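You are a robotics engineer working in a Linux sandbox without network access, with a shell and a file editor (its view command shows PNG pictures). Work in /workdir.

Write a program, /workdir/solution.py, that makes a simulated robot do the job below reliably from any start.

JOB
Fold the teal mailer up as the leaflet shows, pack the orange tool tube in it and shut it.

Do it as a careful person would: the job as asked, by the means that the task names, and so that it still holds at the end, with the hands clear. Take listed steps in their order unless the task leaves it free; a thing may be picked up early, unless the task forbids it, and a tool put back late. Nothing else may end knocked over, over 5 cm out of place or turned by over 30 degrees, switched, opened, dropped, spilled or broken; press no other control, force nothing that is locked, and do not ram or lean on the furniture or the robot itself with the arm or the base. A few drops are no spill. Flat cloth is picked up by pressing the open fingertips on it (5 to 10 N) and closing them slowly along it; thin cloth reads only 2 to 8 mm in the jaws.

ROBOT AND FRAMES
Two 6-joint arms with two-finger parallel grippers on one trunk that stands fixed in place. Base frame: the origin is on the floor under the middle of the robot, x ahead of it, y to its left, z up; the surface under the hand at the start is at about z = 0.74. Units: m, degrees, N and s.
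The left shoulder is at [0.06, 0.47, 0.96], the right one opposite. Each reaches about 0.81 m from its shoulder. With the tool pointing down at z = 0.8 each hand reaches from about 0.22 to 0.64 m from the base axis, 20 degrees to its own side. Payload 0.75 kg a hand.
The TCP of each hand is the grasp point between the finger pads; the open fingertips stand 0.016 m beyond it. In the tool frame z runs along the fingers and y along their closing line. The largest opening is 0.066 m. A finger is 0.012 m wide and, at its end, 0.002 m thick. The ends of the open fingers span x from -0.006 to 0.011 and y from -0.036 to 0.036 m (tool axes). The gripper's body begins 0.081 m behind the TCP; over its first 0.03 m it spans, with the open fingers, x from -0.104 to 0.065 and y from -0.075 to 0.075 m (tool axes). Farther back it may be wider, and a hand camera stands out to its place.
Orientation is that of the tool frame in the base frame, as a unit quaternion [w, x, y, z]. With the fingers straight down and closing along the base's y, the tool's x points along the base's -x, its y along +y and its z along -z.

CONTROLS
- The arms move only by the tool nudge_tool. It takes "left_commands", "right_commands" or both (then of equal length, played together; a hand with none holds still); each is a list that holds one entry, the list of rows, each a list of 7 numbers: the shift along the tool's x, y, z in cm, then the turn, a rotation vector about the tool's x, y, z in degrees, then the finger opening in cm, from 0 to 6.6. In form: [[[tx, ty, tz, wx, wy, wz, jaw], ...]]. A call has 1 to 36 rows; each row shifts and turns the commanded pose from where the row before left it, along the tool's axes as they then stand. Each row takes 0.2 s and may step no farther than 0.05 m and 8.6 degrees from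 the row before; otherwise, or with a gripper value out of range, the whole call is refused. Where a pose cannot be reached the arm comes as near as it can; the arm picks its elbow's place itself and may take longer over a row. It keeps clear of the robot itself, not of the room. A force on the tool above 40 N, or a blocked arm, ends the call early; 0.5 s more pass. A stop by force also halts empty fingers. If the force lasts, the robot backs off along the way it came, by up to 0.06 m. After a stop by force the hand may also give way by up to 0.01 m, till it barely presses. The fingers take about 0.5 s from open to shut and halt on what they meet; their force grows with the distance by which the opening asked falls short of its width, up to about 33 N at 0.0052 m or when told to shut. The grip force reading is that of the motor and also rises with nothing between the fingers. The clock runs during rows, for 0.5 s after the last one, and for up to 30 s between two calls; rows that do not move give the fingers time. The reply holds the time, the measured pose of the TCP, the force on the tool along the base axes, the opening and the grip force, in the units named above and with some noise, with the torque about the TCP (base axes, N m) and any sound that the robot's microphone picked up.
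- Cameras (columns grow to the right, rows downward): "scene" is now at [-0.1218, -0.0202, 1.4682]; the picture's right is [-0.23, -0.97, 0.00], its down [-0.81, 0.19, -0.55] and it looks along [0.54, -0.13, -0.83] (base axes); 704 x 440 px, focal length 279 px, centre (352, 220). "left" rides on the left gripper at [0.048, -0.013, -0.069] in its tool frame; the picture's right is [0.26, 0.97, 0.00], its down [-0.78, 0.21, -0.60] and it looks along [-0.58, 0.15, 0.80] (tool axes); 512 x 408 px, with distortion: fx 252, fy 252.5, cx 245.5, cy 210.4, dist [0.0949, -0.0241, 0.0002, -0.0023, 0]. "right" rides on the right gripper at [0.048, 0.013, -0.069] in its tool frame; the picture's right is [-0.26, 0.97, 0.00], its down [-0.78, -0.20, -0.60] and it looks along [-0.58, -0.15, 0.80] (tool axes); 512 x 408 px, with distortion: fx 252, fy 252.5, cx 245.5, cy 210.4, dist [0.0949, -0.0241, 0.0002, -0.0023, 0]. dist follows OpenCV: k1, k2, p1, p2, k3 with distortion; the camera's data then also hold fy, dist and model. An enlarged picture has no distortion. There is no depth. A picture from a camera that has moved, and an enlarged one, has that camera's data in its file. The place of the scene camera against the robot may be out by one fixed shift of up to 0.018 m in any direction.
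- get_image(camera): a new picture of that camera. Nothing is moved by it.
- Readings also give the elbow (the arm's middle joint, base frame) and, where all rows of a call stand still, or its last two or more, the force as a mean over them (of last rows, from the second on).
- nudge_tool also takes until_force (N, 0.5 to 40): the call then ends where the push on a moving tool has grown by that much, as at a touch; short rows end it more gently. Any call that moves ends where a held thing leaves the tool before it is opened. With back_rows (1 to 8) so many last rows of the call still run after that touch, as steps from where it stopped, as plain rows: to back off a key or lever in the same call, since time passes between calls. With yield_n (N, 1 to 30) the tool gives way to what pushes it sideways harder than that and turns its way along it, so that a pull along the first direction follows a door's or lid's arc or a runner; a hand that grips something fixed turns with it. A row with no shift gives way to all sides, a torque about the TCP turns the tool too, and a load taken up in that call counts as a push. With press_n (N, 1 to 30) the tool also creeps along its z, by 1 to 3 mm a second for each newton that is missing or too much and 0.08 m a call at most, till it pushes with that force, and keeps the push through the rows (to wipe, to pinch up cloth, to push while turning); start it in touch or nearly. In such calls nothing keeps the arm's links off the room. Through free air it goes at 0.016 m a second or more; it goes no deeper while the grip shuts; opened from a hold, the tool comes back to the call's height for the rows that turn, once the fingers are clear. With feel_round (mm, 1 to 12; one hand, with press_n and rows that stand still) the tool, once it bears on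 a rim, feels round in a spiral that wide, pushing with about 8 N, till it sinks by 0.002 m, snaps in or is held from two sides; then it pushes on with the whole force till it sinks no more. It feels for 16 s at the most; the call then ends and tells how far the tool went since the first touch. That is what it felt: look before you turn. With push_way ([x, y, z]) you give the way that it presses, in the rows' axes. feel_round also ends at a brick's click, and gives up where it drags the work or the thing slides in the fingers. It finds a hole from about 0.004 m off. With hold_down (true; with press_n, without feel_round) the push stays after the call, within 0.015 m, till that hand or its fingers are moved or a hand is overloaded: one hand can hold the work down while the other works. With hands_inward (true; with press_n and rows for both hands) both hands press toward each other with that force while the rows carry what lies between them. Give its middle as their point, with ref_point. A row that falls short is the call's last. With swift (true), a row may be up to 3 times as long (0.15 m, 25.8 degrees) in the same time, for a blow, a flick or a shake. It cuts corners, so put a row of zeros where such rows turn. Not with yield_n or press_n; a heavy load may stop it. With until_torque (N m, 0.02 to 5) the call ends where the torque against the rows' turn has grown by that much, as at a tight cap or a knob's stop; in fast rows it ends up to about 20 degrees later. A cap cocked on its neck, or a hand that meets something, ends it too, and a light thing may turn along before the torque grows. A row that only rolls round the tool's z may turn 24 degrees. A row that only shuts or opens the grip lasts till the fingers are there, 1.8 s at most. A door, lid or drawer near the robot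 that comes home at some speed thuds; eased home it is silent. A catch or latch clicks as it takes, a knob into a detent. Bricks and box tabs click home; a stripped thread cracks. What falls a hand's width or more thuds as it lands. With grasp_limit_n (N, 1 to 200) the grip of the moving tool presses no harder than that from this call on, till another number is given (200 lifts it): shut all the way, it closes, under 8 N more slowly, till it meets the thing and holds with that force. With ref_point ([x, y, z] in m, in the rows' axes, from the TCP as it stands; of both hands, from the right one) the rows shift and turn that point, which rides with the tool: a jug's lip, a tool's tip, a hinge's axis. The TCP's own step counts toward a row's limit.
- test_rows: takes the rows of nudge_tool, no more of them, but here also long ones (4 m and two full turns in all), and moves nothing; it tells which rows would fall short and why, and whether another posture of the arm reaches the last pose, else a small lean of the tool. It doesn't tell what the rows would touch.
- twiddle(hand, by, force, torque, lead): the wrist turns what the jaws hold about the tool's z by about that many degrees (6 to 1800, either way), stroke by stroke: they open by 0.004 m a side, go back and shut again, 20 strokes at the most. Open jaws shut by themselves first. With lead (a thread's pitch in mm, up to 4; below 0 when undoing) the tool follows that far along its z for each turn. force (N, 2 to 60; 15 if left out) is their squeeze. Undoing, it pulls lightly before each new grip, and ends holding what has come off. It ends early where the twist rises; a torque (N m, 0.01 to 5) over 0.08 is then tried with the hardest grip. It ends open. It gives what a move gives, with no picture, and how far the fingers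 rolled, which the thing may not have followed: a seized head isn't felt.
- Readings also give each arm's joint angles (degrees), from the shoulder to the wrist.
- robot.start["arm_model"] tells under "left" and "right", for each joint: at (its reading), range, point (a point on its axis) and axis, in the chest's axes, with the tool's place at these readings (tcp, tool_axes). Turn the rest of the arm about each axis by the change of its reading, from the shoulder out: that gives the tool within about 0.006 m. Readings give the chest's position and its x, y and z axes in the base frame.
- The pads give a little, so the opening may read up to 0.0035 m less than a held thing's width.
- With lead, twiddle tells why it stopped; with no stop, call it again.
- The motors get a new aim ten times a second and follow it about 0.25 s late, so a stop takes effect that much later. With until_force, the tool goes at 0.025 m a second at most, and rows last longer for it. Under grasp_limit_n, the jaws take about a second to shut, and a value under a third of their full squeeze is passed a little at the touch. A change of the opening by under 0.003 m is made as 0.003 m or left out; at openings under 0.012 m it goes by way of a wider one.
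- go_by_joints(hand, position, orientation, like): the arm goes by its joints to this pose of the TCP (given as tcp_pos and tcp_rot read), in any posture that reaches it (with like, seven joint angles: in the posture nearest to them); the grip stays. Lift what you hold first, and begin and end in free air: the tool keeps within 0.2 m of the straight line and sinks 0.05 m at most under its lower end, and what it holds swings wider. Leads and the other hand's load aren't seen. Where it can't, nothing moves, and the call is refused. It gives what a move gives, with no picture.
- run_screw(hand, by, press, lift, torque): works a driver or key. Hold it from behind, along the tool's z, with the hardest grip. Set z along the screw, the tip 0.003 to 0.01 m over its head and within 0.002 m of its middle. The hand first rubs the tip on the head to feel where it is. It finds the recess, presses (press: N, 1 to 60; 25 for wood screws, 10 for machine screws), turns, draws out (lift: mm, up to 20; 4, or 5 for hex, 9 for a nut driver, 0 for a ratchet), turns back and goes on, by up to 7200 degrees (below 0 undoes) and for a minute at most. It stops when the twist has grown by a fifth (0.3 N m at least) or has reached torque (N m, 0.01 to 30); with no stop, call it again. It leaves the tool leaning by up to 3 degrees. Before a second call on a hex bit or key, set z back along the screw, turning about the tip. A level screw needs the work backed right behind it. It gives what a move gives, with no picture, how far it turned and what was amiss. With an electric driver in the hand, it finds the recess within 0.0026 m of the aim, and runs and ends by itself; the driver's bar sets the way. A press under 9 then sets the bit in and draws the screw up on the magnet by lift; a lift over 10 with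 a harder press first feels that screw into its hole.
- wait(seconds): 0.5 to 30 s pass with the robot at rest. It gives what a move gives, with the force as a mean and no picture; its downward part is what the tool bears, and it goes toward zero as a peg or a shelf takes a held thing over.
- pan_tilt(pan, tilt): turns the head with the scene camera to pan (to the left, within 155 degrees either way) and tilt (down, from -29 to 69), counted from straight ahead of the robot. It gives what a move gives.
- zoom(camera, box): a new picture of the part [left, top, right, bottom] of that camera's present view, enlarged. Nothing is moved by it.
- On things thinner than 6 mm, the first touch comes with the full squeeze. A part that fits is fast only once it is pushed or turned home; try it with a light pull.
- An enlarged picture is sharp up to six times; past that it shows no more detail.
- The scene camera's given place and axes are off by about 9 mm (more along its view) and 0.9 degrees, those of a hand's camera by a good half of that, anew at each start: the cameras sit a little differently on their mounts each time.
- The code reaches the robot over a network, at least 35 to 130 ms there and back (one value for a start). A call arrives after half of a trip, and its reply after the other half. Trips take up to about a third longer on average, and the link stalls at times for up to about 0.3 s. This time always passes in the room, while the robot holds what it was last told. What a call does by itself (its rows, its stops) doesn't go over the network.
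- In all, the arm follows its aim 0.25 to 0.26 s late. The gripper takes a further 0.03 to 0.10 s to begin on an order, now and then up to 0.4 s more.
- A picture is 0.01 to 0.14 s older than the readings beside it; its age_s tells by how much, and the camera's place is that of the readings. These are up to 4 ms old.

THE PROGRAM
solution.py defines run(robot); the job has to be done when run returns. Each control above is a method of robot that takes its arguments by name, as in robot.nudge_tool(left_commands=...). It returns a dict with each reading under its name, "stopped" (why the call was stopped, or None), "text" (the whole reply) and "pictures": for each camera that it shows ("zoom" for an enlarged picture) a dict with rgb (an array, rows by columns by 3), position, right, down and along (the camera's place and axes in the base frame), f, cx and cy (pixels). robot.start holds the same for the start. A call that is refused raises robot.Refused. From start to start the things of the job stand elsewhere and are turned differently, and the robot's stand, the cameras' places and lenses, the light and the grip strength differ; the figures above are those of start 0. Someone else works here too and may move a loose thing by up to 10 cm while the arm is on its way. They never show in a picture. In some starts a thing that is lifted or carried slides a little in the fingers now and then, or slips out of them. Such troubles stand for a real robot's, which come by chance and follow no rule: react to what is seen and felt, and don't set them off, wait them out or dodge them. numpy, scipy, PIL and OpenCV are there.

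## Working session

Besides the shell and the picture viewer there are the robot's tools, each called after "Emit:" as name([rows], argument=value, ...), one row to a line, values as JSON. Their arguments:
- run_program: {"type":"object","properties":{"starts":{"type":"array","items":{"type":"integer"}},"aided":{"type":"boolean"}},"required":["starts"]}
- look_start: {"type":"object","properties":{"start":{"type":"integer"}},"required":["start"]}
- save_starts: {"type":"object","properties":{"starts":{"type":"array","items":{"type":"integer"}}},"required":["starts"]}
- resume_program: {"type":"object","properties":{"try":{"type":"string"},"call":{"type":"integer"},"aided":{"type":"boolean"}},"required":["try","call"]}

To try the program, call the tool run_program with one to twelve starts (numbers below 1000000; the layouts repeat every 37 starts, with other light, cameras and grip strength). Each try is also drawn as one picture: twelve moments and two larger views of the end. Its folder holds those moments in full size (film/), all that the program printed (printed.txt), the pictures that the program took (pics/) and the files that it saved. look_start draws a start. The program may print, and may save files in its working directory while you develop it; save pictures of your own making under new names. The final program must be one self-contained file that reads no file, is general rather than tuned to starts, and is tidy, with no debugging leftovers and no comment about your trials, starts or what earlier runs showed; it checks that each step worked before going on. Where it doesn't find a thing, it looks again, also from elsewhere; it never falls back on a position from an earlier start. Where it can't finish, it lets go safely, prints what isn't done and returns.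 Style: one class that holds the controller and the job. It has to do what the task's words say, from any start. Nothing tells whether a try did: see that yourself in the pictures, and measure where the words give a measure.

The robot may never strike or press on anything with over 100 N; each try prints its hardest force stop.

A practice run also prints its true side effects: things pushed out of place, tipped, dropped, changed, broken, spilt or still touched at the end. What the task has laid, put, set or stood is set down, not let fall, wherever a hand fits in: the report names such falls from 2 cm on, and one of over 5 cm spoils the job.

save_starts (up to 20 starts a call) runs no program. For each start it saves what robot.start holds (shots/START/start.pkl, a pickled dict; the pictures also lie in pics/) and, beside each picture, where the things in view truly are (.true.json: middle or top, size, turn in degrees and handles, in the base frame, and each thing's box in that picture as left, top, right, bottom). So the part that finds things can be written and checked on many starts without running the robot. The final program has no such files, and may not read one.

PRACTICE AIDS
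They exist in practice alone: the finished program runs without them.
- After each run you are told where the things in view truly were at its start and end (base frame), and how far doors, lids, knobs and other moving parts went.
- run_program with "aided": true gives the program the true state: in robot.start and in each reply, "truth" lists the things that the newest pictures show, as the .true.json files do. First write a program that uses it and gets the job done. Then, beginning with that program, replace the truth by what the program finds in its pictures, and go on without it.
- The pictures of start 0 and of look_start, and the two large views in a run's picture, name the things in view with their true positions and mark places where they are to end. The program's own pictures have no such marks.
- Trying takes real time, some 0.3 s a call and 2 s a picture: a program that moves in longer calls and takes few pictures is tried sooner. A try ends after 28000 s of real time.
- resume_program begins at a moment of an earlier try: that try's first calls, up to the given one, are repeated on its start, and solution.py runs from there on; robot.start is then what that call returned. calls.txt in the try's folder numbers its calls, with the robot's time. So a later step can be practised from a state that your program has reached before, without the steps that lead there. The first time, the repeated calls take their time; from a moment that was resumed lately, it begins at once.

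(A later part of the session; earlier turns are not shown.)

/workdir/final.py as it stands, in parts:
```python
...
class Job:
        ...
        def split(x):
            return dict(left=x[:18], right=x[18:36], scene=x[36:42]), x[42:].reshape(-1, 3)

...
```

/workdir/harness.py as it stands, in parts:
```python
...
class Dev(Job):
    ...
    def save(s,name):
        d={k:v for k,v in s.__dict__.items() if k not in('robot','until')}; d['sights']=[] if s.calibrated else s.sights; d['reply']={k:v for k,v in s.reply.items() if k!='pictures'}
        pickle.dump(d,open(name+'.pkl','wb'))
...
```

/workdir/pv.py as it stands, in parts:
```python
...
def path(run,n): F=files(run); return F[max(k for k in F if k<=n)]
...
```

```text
truly, parts that move: teal mailer right back ear turns from 90 (shut) to 0 (open) degrees: 0 at the start, -41.9 to 172 on the way, 89.5 at the end; teal mailer right outer wall turns from 90 (shut) to 0 (open) degrees: -0 at the start, -0.1 to 90.5 on the way, 89.5 at the end; teal mailer right wall top turns from 90 (shut) to 0 (open) degrees: 0 at the start, -0.6 to 99.4 on the way, 91.2 at the end; teal mailer right inner wall turns from 90 (shut) to 0 (open) degrees: 0 at the start, -1.5 to 109.2 on the way, 88 at the end; teal mailer right lid wing turns from 90 (shut) to 0 (open) degrees: 0 at the start, -2.4 to 172 on the way, 97.9 at the end; teal mailer back wall turns from 90 (shut) to 0 (open) degrees: -0 at the start, -0 to 151.6 on the way, 91 at the end; teal mailer right front ear turns from 90 (shut) to 0 (open) degrees: -0 at the start, -42.8 to 172 on the way, 89.5 at the end; teal mailer lid turns from 90 (shut) to 0 (open) degrees: -0 at the start, -5.8 to 91.4 on the way, 91.3 at the end
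While trying to fold the right side: the right flap did not come up
The mailer is folded, packed and shut.

start 60: the program ran to its end; ended at 1075 s after 620 calls; force stops 0; side effects: none; picture: runs/093_start60/film.png
truly, at the start (base frame, m): teal mailer middle [0.386, -0.173, 0.741], turned -77.0 degrees; orange tool tube middle [0.546, 0.067, 0.753], turned -170.0 degrees; teal mailer inside top [0.389, -0.172, 0.743], turned -77.0 degrees; teal mailer left inner wall middle [0.344, 0.001, 0.741], turned to 0.0 degrees (shut 90.0, open 0.0); teal mailer left wall top middle [0.351, -0.028, 0.741], turned to 0.0 degrees (shut 90.0, open 0.0); teal mailer left outer wall middle [0.358, -0.057, 0.741], turned to -0.0 degrees (shut 90.0, open 0.0); teal mailer left back ear middle [0.438, -0.043, 0.741], turned to 0.0 degrees (shut 90.0, open 0.0); teal mailer left front ear middle [0.279, -0.081, 0.741], turned to -0.0 degrees (shut 90.0, open 0.0); teal mailer left lid wing middle [0.523, -0.036, 0.741], turned to 0.0 degrees (shut 90.0, open 0.0); teal mailer right inner wall middle [0.427, -0.347, 0.741], turned to 0.0 degrees (shut 90.0, open 0.0); teal mailer back wall middle [0.466, -0.154, 0.741], turned to -0.0 degrees (shut 90.0, open 0.0); teal mailer right wall top middle [0.421, -0.319, 0.741], turned to 0.0 degrees (shut 90.0, open 0.0); teal mailer right outer wall middle [0.414, -0.29, 0.741], turned to -0.0 degrees (shut 90.0, open 0.0); teal mailer front wall middle [0.305, -0.193, 0.741], turned to 0.0 degrees (shut 90.0, open 0.0); teal mailer right front ear middle [0.333, -0.304, 0.741], turned to -0.0 degrees (shut 90.0, open 0.0); red hose plug middle [0.334, -0.469, 0.747], turned 0.0 degrees
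truly, at the end (base frame, m): teal mailer middle [0.39, 0.002, 0.741], turned -85.0 degrees; teal mailer inside top [0.394, 0.002, 0.743], turned -85.0 degrees; teal mailer right wall top middle [0.398, -0.088, 0.794], turned to 92.8 degrees (shut 90.0, open 0.0); teal mailer left wall top middle [0.382, 0.092, 0.794], turned to 93.4 degrees (shut 90.0, open 0.0); pin block middle [0.428, 0.535, 0.752], turned -90.0 degrees; teal mailer right outer wall middle [0.398, -0.092, 0.768], turned to 89.5 degrees (shut 90.0, open 0.0); teal mailer left back ear middle [0.414, 0.094, 0.766], turned to 89.5 degrees (shut 90.0, open 0.0); teal mailer right lid wing middle [0.397, -0.077, 0.773], turned to 98.0 degrees (shut 90.0, open 0.0); teal mailer right inner wall middle [0.397, -0.084, 0.768], turned to 86.4 degrees (shut 90.0, open 0.0); teal mailer left outer wall middle [0.382, 0.095, 0.768], turned to 89.5 degrees (shut 90.0, open 0.0); teal mailer right front ear middle [0.366, -0.091, 0.767], turned to 89.5 degrees (shut 90.0, open 0.0); teal mailer left inner wall middle [0.383, 0.088, 0.768], turned to 85.8 degrees (shut 90.0, open 0.0); teal mailer left lid wing middle [0.384, 0.081, 0.773], turned to 98.0 degrees (shut 90.0, open 0.0); teal mailer left front ear middle [0.35, 0.089, 0.767], turned to 89.5 degrees (shut 90.0, open 0.0); leaflet middle [0.764, -0.151, 0.873], turned -89.0 degrees; teal mailer lid middle [0.391, 0.002, 0.792], turned to 91.4 degrees (shut 90.0, open 0.0)
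truly, parts that move: teal mailer left inner wall turns from 90 (shut) to 0 (open) degrees: 0 at the start, 0 to 108.7 on the way, 85.8 at the end; teal mailer left wall top turns from 90 (shut) to 0 (open) degrees: 0 at the start, -0.4 to 98.5 on the way, 93.4 at the end; teal mailer left outer wall turns from 90 (shut) to 0 (open) degrees: -0 at the start, -0.1 to 90.6 on the way, 89.5 at the end; teal mailer left back ear turns from 90 (shut) to 0 (open) degrees: 0 at the start, -33.1 to 172 on the way, 89.5 at the end; teal mailer left front ear turns from 90 (shut) to 0 (open) degrees: -0 at the start, -58.4 to 172 on the way, 89.5 at the end; teal mailer left lid wing turns from 90 (shut) to 0 (open) degrees: 0 at the start, -2.5 to 172 on the way, 98 at the end; teal mailer right inner wall turns from 90 (shut) to 0 (open) degrees: 0 at the start, -0.4 to 106.5 on the way, 86.4 at the end; teal mailer back wall turns from 90 (shut) to 0 (open) degrees: -0 at the start, -0 to 149.4 on the way, 90.9 at the end
While trying to put the tube aside: the tube is not in the jaws
The mailer is folded, packed and shut.

start 61: the program ran to its end; ended at 963 s after 533 calls; force stops 0; side effects: none; picture: runs/093_start61/film.png
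truly, at the start (base frame, m): teal mailer middle [0.28, 0.021, 0.742], turned -62.0 degrees; orange tool tube middle [0.475, 0.216, 0.755], turned 162.0 degrees; teal mailer inside top [0.283, 0.023, 0.743], turned -62.0 degrees; teal mailer right wall top middle [0.351, -0.111, 0.742], turned to -0.0 degrees (shut 90.0, open 0.0); teal mailer right outer wall middle [0.336, -0.085, 0.742], turned to -0.0 degrees (shut 90.0, open 0.0); teal mailer right inner wall middle [0.364, -0.137, 0.742], turned to -0.0 degrees (shut 90.0, open 0.0); teal mailer right front ear middle [0.262, -0.119, 0.742], turned to -0.0 degrees (shut 90.0, open 0.0); teal mailer right back ear middle [0.406, -0.042, 0.742], turned to -0.0 degrees (shut 90.0, open 0.0); teal mailer front wall middle [0.207, -0.018, 0.742], turned to 0.0 degrees (shut 90.0, open 0.0); teal mailer back wall middle [0.353, 0.06, 0.742], turned to 0.0 degrees (shut 90.0, open 0.0); teal mailer left lid wing middle [0.378, 0.188, 0.742], turned to 0.0 degrees (shut 90.0, open 0.0); teal mailer right lid wing middle [0.474, 0.01, 0.742], turned to -0.0 degrees (shut 90.0, open 0.0); teal mailer left back ear middle [0.298, 0.16, 0.742], turned to 0.0 degrees (shut 90.0, open 0.0); teal mailer lid middle [0.425, 0.099, 0.742], turned to 0.0 degrees (shut 90.0, open 0.0); teal mailer tuck flap middle [0.493, 0.135, 0.742], turned to -0.1 degrees (shut 90.0, open 0.0); teal mailer left outer wall middle [0.223, 0.127, 0.742], turned to 0.0 degrees (shut 90.0, open 0.0)
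truly, at the end (base frame, m): teal mailer middle [0.393, 0.003, 0.741], turned -87.0 degrees; teal mailer inside top [0.397, 0.004, 0.743], turned -87.0 degrees; teal mailer left wall top middle [0.388, 0.093, 0.794], turned to 93.1 degrees (shut 90.0, open 0.0); teal mailer right wall top middle [0.398, -0.087, 0.794], turned to 93.5 degrees (shut 90.0, open 0.0); teal mailer left back ear middle [0.419, 0.095, 0.766], turned to 89.5 degrees (shut 90.0, open 0.0); teal mailer left outer wall middle [0.388, 0.097, 0.768], turned to 89.5 degrees (shut 90.0, open 0.0); teal mailer left inner wall middle [0.388, 0.09, 0.768], turned to 86.1 degrees (shut 90.0, open 0.0); teal mailer left lid wing middle [0.389, 0.083, 0.773], turned to 98.2 degrees (shut 90.0, open 0.0); teal mailer right outer wall middle [0.398, -0.09, 0.768], turned to 89.5 degrees (shut 90.0, open 0.0); yellow hose plug middle [0.375, -0.389, 0.747], turned 0.0 degrees; teal mailer left front ear middle [0.356, 0.092, 0.767], turned to 89.5 degrees (shut 90.0, open 0.0); teal mailer right lid wing middle [0.397, -0.076, 0.773], turned to 98.3 degrees (shut 90.0, open 0.0); teal mailer right inner wall middle [0.398, -0.083, 0.768], turned to 85.7 degrees (shut 90.0, open 0.0); teal mailer right front ear middle [0.366, -0.088, 0.767], turned to 89.5 degrees (shut 90.0, open 0.0); leaflet middle [0.697, -0.067, 0.873], turned -91.0 degrees; blue hose plug middle [0.33, -0.394, 0.747], turned 0.0 degrees
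truly, parts that move: teal mailer right wall top turns from 90 (shut) to 0 (open) degrees: -0 at the start, -0.5 to 99.2 on the way, 93.5 at the end; teal mailer right outer wall turns from 90 (shut) to 0 (open) degrees: -0 at the start, -0 to 90.5 on the way, 89.5 at the end; teal mailer right inner wall turns from 90 (shut) to 0 (open) degrees: -0 at the start, -1.5 to 106 on the way, 85.7 at the end; teal mailer right front ear turns from 90 (shut) to 0 (open) degrees: -0 at the start, -33.4 to 172 on the way, 89.5 at the end; teal mailer right back ear turns from 90 (shut) to 0 (open) degrees: -0 at the start, -40.8 to 172 on the way, 89.5 at the end; teal mailer front wall turns from 90 (shut) to 0 (open) degrees: 0 at the start, 0 to 149.8 on the way, 89.4 at the end; teal mailer back wall turns from 90 (shut) to 0 (open) degrees: 0 at the start, 0 to 151.5 on the way, 90.9 at the end; teal mailer left lid wing turns from 90 (shut) to 0 (open) degrees: 0 at the start, -2.9 to 172 on the way, 98.2 at the end
The mailer is folded, packed and shut.
```

```bash
cd /workdir && cat > endv.py <<'E'
"""endv.py RUN... : per start, the close-up before the lid step and the last one -> m.png"""
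import sys,glob,os
from PIL import Image,ImageDraw
ds=[d for r in sys.argv[1:] for d in sorted(glob.glob(f'runs/{r}_start*'))]
W,H=380,238; C=min(5,len(ds)); R=-(-len(ds)//C); M=Image.new('RGB',(W*C,H*2*R))
for i,d in enumerate(ds):
    f=sorted(glob.glob(d+'/pics/*_zoom.png'),key=lambda p:int(os.path.basename(p).split('_')[0]))
    for j,p in enumerate((f[-6],f[-1])):
        im=Image.open(p).convert('RGB').resize((W,H)); ImageDraw.Draw(im).text((3,3),d[5:]+' '+os.path.basename(p),fill='red'); M.paste(im,(W*(i%C),H*(j+2*(i//C))))
M.save('m.png')
E
python3 endv.py 093
```

```text
(no output)
```

View /workdir/m.png

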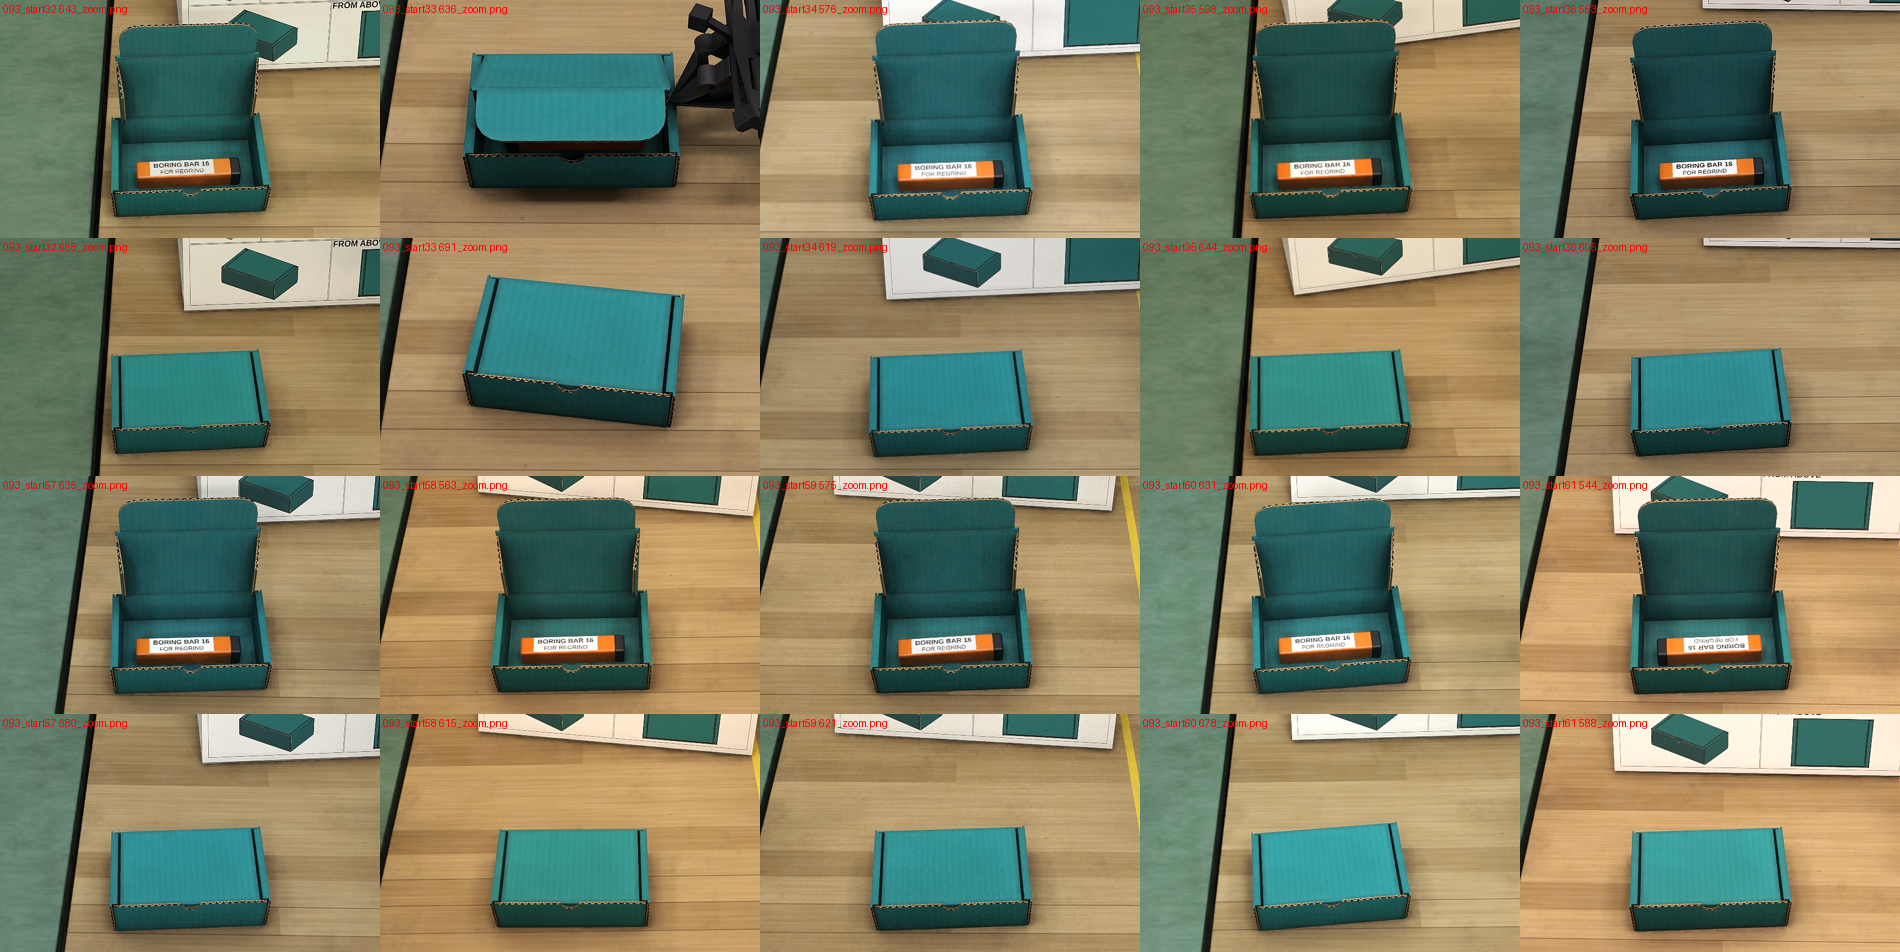

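```bash
cd /workdir && cat stub.py; cat harness.py; cat see.py | sed -n 300,520p
```

```text
import sys; sys.path.insert(0,'/workdir')
from harness import *
def run(robot):
    go(robot)
import sys,pickle,os,time,traceback; sys.path.insert(0,'/workdir')
import numpy as np
from job import *
import job,ops,see
np.set_printoptions(precision=3,suppress=True,linewidth=200)
ab=lambda k:''.join(w[0] for w in k.split())
def mine(n):
    n=n.replace('teal mailer ','')
    for a,b in(('outer wall','outer'),('wall top','top'),('inner wall','inner'),('lid wing','wing'),('tuck flap','tuck')): n=n.replace(a,b)
    return n
class Spy:
    """counts calls, keeps the last truth"""
    def __init__(s,robot,n=0): s.r=robot; s.start=robot.start; s.Refused=robot.Refused; s.n=n; s.T={}; s.pics=0; s.heard=''; s.t=0; s.log=open('log.txt','a',buffering=1); s.top=0
    def __getattr__(s,name):
        f=getattr(s.r,name)
        def call(**k):
            try: r=f(**k)
            except s.Refused as e: s.log.write(f'REFUSED {name} {e}\n'); raise
            finally: s.n+=1
            s.t=r.get('t',s.t)
            if r.get('pictures'): s.T={mine(t['name']):t for t in r.get('truth',[])}; s.pics+=1
            s.heard+=''.join(' '+l for l in r.get('text','').split('\n') if l.startswith('heard'))
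            for h in SIDE:
                F=np.array(r.get(h+'_contact_force',[0]))
                if np.linalg.norm(F)>31: s.log.write(f"#{s.n} {s.t:.0f}s FORCE {h[0]} {F.round().astype(int)}\n")
            if 'out of reach' in r.get('text',''): s.log.write(f"STOP #{s.n} short {[l for l in r['text'].split(chr(10)) if 'out of reach' in l]}\n")
            if r.get('stopped') and 'left the tool' not in r['stopped']: s.log.write(f"STOP #{s.n} {r['stopped'][:150]}\n")
            return r
        return call
class Dev(Job):
    mock=False; qh=None; shots=True; until=None; only=None; view={}
    def out(s,t):
        if s.mock: print(t)
        else: s.robot.log.write(f'#{s.robot.n} {s.robot.t:.0f}s {t}{s.robot.heard}\n'); s.robot.heard=''
    def truth(s): return {mine(t['name']):t for t in s.robot.reply()['truth']} if s.mock else s.robot.T
    def offs(s,origin,axes):
        m=s.truth().get('teal mailer')
        return f" M{(1000*axes.T@(np.array(m['centre'])-origin)-[0,0,1.5]).round().astype(int)} {(m['yaw']+90-heading_of(axes)+180)%360-180:.0f} t{m['tilt']}" if m else ''
    def seen(s,best):
        T=s.truth(); A=best[1]; t=f"look {1000*best[0][0][0]:.0f} {1000*best[0][0][1]:.0f} {heading_of(best[0][1]):.0f} sh{share(best):.2f} n{sum(best[2].values()):.0f}"+s.offs(*best[0])+' |'
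        for n in PANELS:
            tr=T.get(n,{}).get('now')
            if abs(A[n])>4 or tr is not None and abs(tr)>4: t+=f" {ab(n)}={A[n]:.0f}"+(f"({tr:.0f})" if tr is not None and abs(tr-A[n])>1.5 else '' if tr is not None else '?')
        s.out(t)
    def note(s,tag,*a,shot=0):
        if tag.startswith('STEP') and s.until and s.until(s,tag[5:]): raise StopIteration
        if tag=='DONE':
            if not s.mock: s.save(f'c{s.robot.n}')
            return
        if tag=='tipped' and not s.mock: s.save(f'c{s.robot.n}'); s.out('saved')
        if s.only and tag not in s.only and not tag.startswith('STEP'): return
        t=f"{tag} {' '.join(f'{x:.1f}' for x in a)}"
        if tag=='tube':
            x=s.truth().get('orange tool tube')
            if x: t+=f" true {1000*x['centre'][0]:.0f} {1000*x['centre'][1]:.0f} {x['yaw']:.0f} z{1000*x['centre'][2]-740:.0f} t{x['tilt']}"
        if shot and s.shots or s.mock:
            if not s.mock:
                tips=[s.true_tip(h)[0] for h in SIDE]; P=[s.origin+s.axes@c for c in block((-.06,-.09,0),(.06,.09,.05))]+[p+d for p in tips if np.linalg.norm(p-s.origin)<0.42 and p[2]<0.97 for d in block([-.03]*3,[.03]*3)]
                s.picture(np.array(P))
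            t+=' | '+' '.join(f"{ab(k)}={x['now']:.0f}" for k,x in sorted(s.truth().items()) if k in PANELS and abs(x.get('now',0))>2.5)+' |'+s.offs(s.origin,s.axes)
        for h in SIDE:
            if s.goal[h][0][2]>0.97 or abs(s.goal[h][0][1])>0.33 or tag in('tube','adjust','bench'): continue
            e=1000*s.axes.T@(s.true_tip(h)[0]-s.goal[h][0])
            if np.linalg.norm(e)>3.5: t+=f' {h[0]}err{e.round().astype(int)}'
        if s.mock:
            t+=' '+s.robot.report()+(' '+str(np.degrees(s.goal[s.qh][2]).round().astype(int)) if s.qh else '')
            if shot: s.robot.shot(tag,**s.view)
        s.out(t)
    def save(s,name):
        d={k:v for k,v in s.__dict__.items() if k not in('robot','until')}; d['sights']=[] if s.calibrated else s.sights; d['reply']={k:v for k,v in s.reply.items() if k!='pictures'}
        pickle.dump(d,open(name+'.pkl','wb'))
    @classmethod
    def load(k,robot,path):
        s=k.__new__(k); s.__dict__.update(pickle.load(open(path,'rb'))); s.robot=robot; return s
def go(robot,state=None,until=None,shots=True,before=None):
    """whole job, or from a saved state 'runs/NNN_startX/cN'"""
    r=Spy(robot,int(state.split('/c')[-1]) if state else 0); s=Dev.load(r,f'/workdir/{state}.pkl') if state else Dev(r); s.until=until; s.shots=shots
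    try:
        if not state: s.survey(); s.note('DONE')
        if before: before(s)
        s.work(); print('FINISHED',r.t)
    except StopIteration: print('until',r.n)
    except (RuntimeError,robot.Refused) as e: print('FAILED',e); s.back_off()
    print({k:v for k,v in s.tries.items() if v>1})
class MockDev(Dev):
    mock=True; DROOP=0
    def look(s,*c,**k):
        T=s.truth(); t=T['teal mailer']; s.origin=np.array([*t['centre'][:2],0.74]); s.axes=turn(Z,t['yaw']+90); s.angles.update({k:x['now'] for k,x in T.items() if 'now' in x})
    def spot_tube(s,near,lifted=0,axes=None):
        t=s.truth()['orange tool tube']; return (np.array([*t['centre'][:2],0.74]),turn(Z,t['yaw']))
    def find_tube(s): s.tube=s.spot_tube(0); return s.tube
    def seek(s,t,f): return f()
def mocked(view={},gap=0.218,foot=0.62,**kw):
    import mock
    r=mock.Mock(foot=foot,**kw); s=MockDev(r); s.view=view; s.gap=gap; s.foot=foot; s.parking=np.array([0.49,min(gap+.24,.41),.74]); s.calibrated=True
    for h in SIDE: s.jump(h,s.home(h,REST))
    s.look(); s.find_tube(); return s
def clearance(s,h,way,ang={},skip=(),near=None,other=True):
    """least gap (mm) of the hand at a waypoint to the things of the surrogate"""
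    import mujoco
    r=s.robot; m=r.m
    if not hasattr(r,'d2'): r.d2=mujoco.MjData(m)
    d=r.d2; d.qpos[:]=r.d.qpos
    try: q=s.solve(h,way[0],way[1],np.array([0,.5,1.3,0,1.5,0]) if near is None else near)
    except RuntimeError: return -99,'reach',None
    d.qpos[r.ai[h]:r.ai[h]+8]=[*q,way[2]/2000,way[2]/2000]
    for n,i in zip(r.N,r.qa):
        for k in(n,n.split(' ',1)[-1]):
            if k in ang: d.qpos[i]=np.radians(ang[k])
    mujoco.mj_kinematics(m,d); best=(40,'')
    for g in r.G[h]:
        for o in r.O+(r.G[OTHER[h]] if other else []):
            if 'finger' in r.names[g] and r.names[o] in skip: continue
            if r.names[o]!='table' and np.linalg.norm(d.geom_xpos[g]-d.geom_xpos[o])>m.geom_rbound[g]+m.geom_rbound[o]+0.04: continue
            e=1000*mujoco.mj_geomDistance(m,d,g,o,0.04,None)
            if 'finger' in r.names[g]: e=e*3+6
            if e<best[0] and e not in(0,6): best=(e,r.names[g].split()[1]+'|'+r.names[o])
    return round(best[0]),best[1],np.degrees(q).round().astype(int)
def leans(s,h,cases,azs,tilts,rolls,jaw=0,finger=0,n=6,skip=('floor',),other=False):
    res=[]
    for az in azs:
      for tilt in tilts:
        for roll in rolls:
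            c=min((clearance(s,h,s.at(h,p,lean(az,tilt,roll),jaw,finger=finger),ang,skip,other=other) for p,ang in cases),key=lambda c:c[0])
            if c[2] is not None and abs(c[2][[3,5]]).max()<160 and abs(c[2][4])>20 and c[2][2]>45: res.append((c[0],az,tilt,roll,c[1],c[2]))
    res.sort(key=lambda r:-r[0])
    for r in res[:n]: print('  ',*r)
def best(s,h,cases,x0,jaw=0,finger=0,skip=('floor','table'),flip=False,n=250,sig=(12,4,15),other=False,q5=18):
    """local random search of (az,tilt,roll)"""
    rng=np.random.default_rng(0); near=np.array([0,.5,1.3,0,-20 if flip else 20,0])
    def f(x):
        c=min((clearance(s,h,s.at(h,p,lean(*x),jaw,finger=finger),ang,skip,near,other) for p,ang in cases),key=lambda c:c[0])
        if c[2] is None: return (-99,'',None)
        return (c[0]-max(0,abs(c[2][[3,5]]).max()-155)-2*max(0,q5-abs(c[2][4])),*c[1:])
    x=np.array(x0,float); b=f(x)
    for i in range(n):
        y=(x+rng.normal(size=3)*sig*rng.choice([.3,1,2])).round(); c=f(y)
        if c[0]>=b[0]: x,b=y,c
    print('  ',b[0],x.astype(int),*b[1:]); return x
class Eyes(Ctl):
    # ---------------------------------------------------------------- seeing

    def picture(self, points=None):
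        """A new picture of the scene camera, enlarged round these points, and where that camera truly is."""
        if points is None:
            picture = self.wide = self.robot.get_image(camera='scene')['pictures']['scene']
        else:
            place, view = self.true_camera('scene', self.wide, None, self.fault['scene'])
            pixels, size = project(self.wide, (points - place) @ view), np.array(self.wide['rgb'].shape[1::-1])
            half = size * np.clip(((np.ptp(pixels, axis=0) + 18) / size).max(), 1 / 6, 1) / 2
            middle = np.clip((pixels.min(0) + pixels.max(0)) / 2, half, size - half)
            picture = self.robot.zoom(camera='scene', box=[float(a) for a in (*(middle - half), *(middle + half))])['pictures']['zoom']
        return colours(picture), self.true_camera('scene', picture, None, self.fault['scene'])

    def true_camera(self, name, picture, q, fault):
        place, view = camera_pose(picture)
        tilt = Rotation.from_rotvec(fault[-3:]).as_matrix()
        if name == 'scene':
            return place + fault[:3], tilt @ view
        (p, R), (true_p, true_R) = forward(name, q)[:2], self.true_tcp(name, q, fault)
        return true_p + true_R @ ((place - p) @ R + fault[12:15]), true_R @ tilt @ R.T @ view

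    def extent(self, pose=None):
        origin, axes = pose or (self.origin, self.axes)
        return origin + np.vstack(corners(self.angles)) @ axes.T / 1000

    def turn_head(self, pan):
        """Turn the head, and with it the error of the camera on its mount."""
        if pan != self.pan:
            self.fault['scene'][3:] = turn(Z, pan - (self.pan or 0)) @ self.fault['scene'][3:]
            self.pan, self.reply = pan, self.robot.pan_tilt(pan=pan, tilt=55)
            self.picture()

    def seek(self, thing, find):
        """Look for a thing with the head as it stands, then with it turned to either side."""
        pan = self.pan
        for by in (0, 20, -20):
            self.turn_head(pan + by)
            found = find()
            self.turn_head(pan)
            if found:
                return found
        raise RuntimeError(f'the {thing} is not to be seen')

    def find_blank(self, headings):
        """Search the whole bench for the flat mailer, turning the head if need be."""
        for pan in (0, 25, -25):
            self.turn_head(pan)
            (self.origin, self.axes), score = search(*self.picture(), self.origin, FLAT, headings)
            if score > 0.4:
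                return
        raise RuntimeError('the mailer is not to be seen')

    def sight(self, name):
        """Take a picture of the flat blank and keep it for finding out how the robot's readings err."""
        if name == 'scene':
            picture, q = self.picture(self.extent())[0], None
        else:
            picture, q = colours(self.robot.get_image(camera=name)['pictures'][name]), self.joints(name)
        self.sights.append(dict(name=name, picture=picture, q=q, place=len(self.places) - 1, merit=0))
        self.match(self.sights[-1], anew=True)

    def match(self, sight, anew=False):
        """Fit the blank in a kept picture; keep the best fit as its pose in that camera's axes, with its weight."""
        picture = sight['picture']
        camera = self.true_camera(sight['name'], picture, sight['q'], self.fault[sight['name']])
        poses = [(self.origin, self.axes)]
        if anew:
            poses.append(search(picture, camera, self.origin, FLAT, heading_of(self.axes) + np.arange(-10, 11, 4))[0])
        for pose in poses:
            result = fit(picture, camera, pose, FLAT, doubts([30, 30, 30, 5, 5, 5]), (24, 16, 12, 8, 5, 3, 3, 3)[0 if anew else 3:])
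            if share(result) > 0.65 and merit(result) > max(50, sight['merit']):
                (origin, axes), lever = result[0], np.eye(6)
                lever[:3, 3:] = np.radians(np.cross(np.eye(3), 1000 * (origin - camera[0]) @ axes).T)
                spread = result[4][:6, :6] + lever @ np.diag([0.3] * 3 + [0.05] * 3) ** 2 @ lever.T * (sight['name'] != 'scene')
                sight.update(merit=merit(result), pose=((origin - camera[0]) @ camera[1], camera[1].T @ axes),
                             weight=np.linalg.inv(np.linalg.cholesky(spread)))

    def adjust(self):
        """Find the errors of both arms and all cameras, and the blank's places, that best explain all sights."""
        doubt = np.r_[ARM_DOUBT, ARM_DOUBT, SCENE_DOUBT]
        good = [sight for sight in self.sights if sight['merit']]

        def split(x):
            return dict(left=x[:18], right=x[18:36], scene=x[36:42]), x[42:].reshape(-1, 3)

        def errors(x):
            (fault, places), rows = split(x), [x[:42] / doubt]
            for sight in good:
                p, R = self.true_camera(sight['name'], sight['picture'], sight['q'], fault[sight['name']])
                (*place, heading), (shift, tilt) = places[sight['place']], sight['pose']
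                axes = turn(Z, heading)
                miss = sight['weight'] @ np.r_[1000 * (p + R @ shift - [*place, TABLE]) @ axes, np.degrees(rotvec(axes.T @ R @ tilt))]
                rows.append(miss / (1 + miss @ miss / 25) ** 0.25)
            return np.concatenate(rows)

        x = np.concatenate([self.fault['left'], self.fault['right'], self.fault['scene'], *self.places])
        x = least_squares(errors, x, x_scale=np.r_[doubt, np.tile([0.01, 0.01, 1], len(self.places))], max_nfev=12, ftol=1e-3).x
        self.fault, places = split(x)
        self.places = list(places)
        self.origin, self.axes = np.array([*places[-1][:2], TABLE]), turn(Z, places[-1][2])
        self.note('adjust', len(good), len(self.sights), errors(x)[42:].std())

    def calibrate(self, *rounds):
        """Look at the flat blank through every camera, and learn from that how the arms' readings err."""
        for _ in range(3):
            first = len(self.sights)
            self.places.append(np.r_[self.origin[:2], heading_of(self.axes)])
            self.sight('scene')
            for views, near in rounds:
                for place, leaning in views:
                    ways = {h: [self.base(h, np.array(place) / 1000, lean(*leaning), 66)] for h in SIDE}
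                    if place == views[0][0]:
                        self.reach(ways, near=near)
                    else:
                        self.move(ways, hold=1)
                    for h in SIDE:
                        self.sight(h)
                self.leave(*SIDE, up=1)
            self.sight('scene')
            before, after = self.sights[first], self.sights[-1]
            if before['merit'] and after['merit'] and np.linalg.norm(before['pose'][0] - after['pose'][0]) < 0.012:
                break
            del self.sights[first:], self.places[-1]
            self.find_blank(range(-90, 91, 5))
        else:
            raise RuntimeError('the blank cannot be measured')
        for _ in range(2):
            self.adjust()
            for sight in self.sights[first:]:
                self.match(sight)
        self.adjust()

    def measure(self, pose, angles, creases, loose):
        """Fit the mailer in a new picture from this pose and these angles, and from each guess at the named creases."""
        view, doubt = self.picture(self.extent(pose)), doubts([8, 8, 0.3, 0.2, 0.2, 2.5], 3, loose)
        best = fit(*view, pose, angles, doubt)
        for crease in creases:
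            pose, angles = best[:2]
            best = max(best, *(fit(*view, pose, {**angles, **guess}, doubt, (12, 7, 4, 3))
                               for guess in self.guesses(crease)), key=merit)
        best = fit(*view, *best[:2], doubts([4, 4, 0.3, 0.2, 0.2, 1], 2), (4, 3, 3))
        self.seen(best)
        return *best, view

    def locate(self, creases, loose):
        """Fit the mailer where it was last, else wherever it may have gone; None if no fit is good."""
        best = self.measure((self.origin, self.axes), self.angles, creases, loose)
        if share(best) < (0.75 if creases else 0.6):
            view, headings = self.picture(), heading_of(self.axes) + np.arange(-45, 46, 5)
            shapes = [self.angles] + [{**self.angles, **self.guesses(crease)[0]} for crease in creases[:1]]
            best = max(best, *(self.measure(search(*view, self.origin, shape, headings)[0], shape, creases, loose)
                               for shape in shapes), key=merit)
        return best if share(best) >= 0.55 else None

    def look(self, *creases):
        """Measure where the mailer is and how it is folded; the named creases may stand at any angle."""
        loose = {name for crease in creases for name in self.guesses(crease)[0]}
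        best = self.seek('mailer', lambda: self.locate(creases, loose))
        (origin, axes), angles, spread = best[0], best[1], dict(zip(PANELS, np.diag(best[4])[6:]))
        self.origin, self.axes = np.array([*origin[:2], TABLE]), turn(Z, heading_of(axes))
        self.angles.update({name: angles[name] for name in PANELS if name in loose or spread[name] < 2})
        for hand in filter(self.rolled, SIDE):
            self.angles.update({hand + ' top': 92, hand + ' inner': 87})
        if 'lid' in loose and angles['lid'] > 48:
            self.angles['lid'] = lid_angle(*best[5], (origin, axes))
            self.note('lid', self.angles['lid'])

    def rolled(self, hand):
        """A side wall stays upright only when its flap is down inside the ears."""
        return self.angles[hand + ' outer'] > 83

    @staticmethod
    def guesses(crease):
        """Angles from which to fit a crease, the lid with its flap, or the creases of a hand's side; first as folded."""
        if crease in SIDE:
            return [{crease + ' outer': outer, crease + ' top': bend, crease + ' inner': bend}
                    for outer, bend in [(90, 90), *product(range(0, 73, 18), range(0, 61, 15))]]
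        if crease == 'lid':
            return [{'lid': lid, 'tuck': tuck} for lid, tuck in [(91, 89), (80, 96), (70, 102), (0, 0), *product(range(0, 71, 14), (45, 70))]]
        return [{crease: angle} for angle in (84, 96, 108, *range(-48 if 'ear' in crease else 0, 80, 12))]

    def spot_tube(self, near, lifted=0, axes=None):
        """The likeliest pose of the tube (x is toward its cap) about a place and mm above the table, or None.

        In the box, shade can look like the black cap, so there it takes the axes that the tube is known to have."""
        headings = range(0, 360, 12) if axes is None else heading_of(axes) + np.arange(-24, 25, 12)
        for margin in (0.12, 0.22):      # a wider view is exposed differently
            view = self.picture(near + lifted / 1000 * Z + block((-margin, -margin, 0), (margin, margin, 0.03)))
            (place, axes), _ = search_tube(*view, near, headings, lifted, self.wood)
            pose, score = search_tube(*view, place, heading_of(axes) + np.arange(-8, 9, 2), lifted, self.wood)
            self.note('tube', *1000 * pose[0][:2], heading_of(pose[1]), 100 * score)
            if score > (0.35 if np.linalg.norm(pose[0] - near) < 0.035 else 0.5):
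                return pose

    def find_tube(self):
        """Look for the tube where it was last, then all over the bench; None if it is nowhere."""
        places = [np.array([x, y, TABLE]) for x in (0.5, 0.3) for y in (0.12, 0.4, -0.2)]
        for near in [self.tube[0], *places] if self.tube else places:
            boxed = all(map(self.rolled, SIDE)) and np.linalg.norm(near - self.origin) < 0.04
            pose = self.spot_tube(near, 3, self.tube[1]) if boxed else self.spot_tube(near)
            if pose and np.linalg.norm(pose[0] - near) > 0.05:
                pose = self.spot_tube(pose[0])
            if pose:
                return pose

    def study_bench(self):
        """Find the gap at the bench's left edge, how near the leaflet's foot comes, and how red the wood looks."""
        picture, camera = self.picture(block((0.28, -0.15, TABLE), (0.74, 0.42, TABLE)))
        high, low = (from_above(picture, camera, image) for image in (picture['rgb'].max(2), picture['rgb'].min(2)))
        x, y = GRID[:, 0, 0], GRID[0, :, 1]
        dark = np.convolve((high < 55)[(x > 0.28) & (x < 0.6)].mean(0), [0.25, 0.5, 0.25], 'same') * (np.abs(y - 0.22) < 0.18)
        gap = (dark > 0.6 * dark.max()) & (np.abs(y - y[dark.argmax()]) < 0.012)
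        self.gap = y[gap].mean() if dark.max() > 0.2 else 0.27
        white = cv2.morphologyEx(((low > 0.8 * high) & (low > 140)).astype('u1'), cv2.MORPH_CLOSE, np.ones((3, 3)))
        white = cv2.morphologyEx(white, cv2.MORPH_OPEN, np.ones((9, 9)))[:, np.abs(y) < 0.1].any(1) & (x > 0.45)
        self.foot = x[white].min() if white.any() else x[-1]
        warm = from_above(picture, camera, warmth(picture))[(x > 0.28) & (x < 0.7)][:, (y > -0.15) & (y < self.gap)]
        self.wood = np.median(warm[warm > 0.3])
        self.note('bench', 1000 * self.gap, 1000 * self.foot, 100 * dark.max(), 100 * self.wood)
```

```bash
cd /workdir && cp stub.py solution.py
```

```text
(no output)
```

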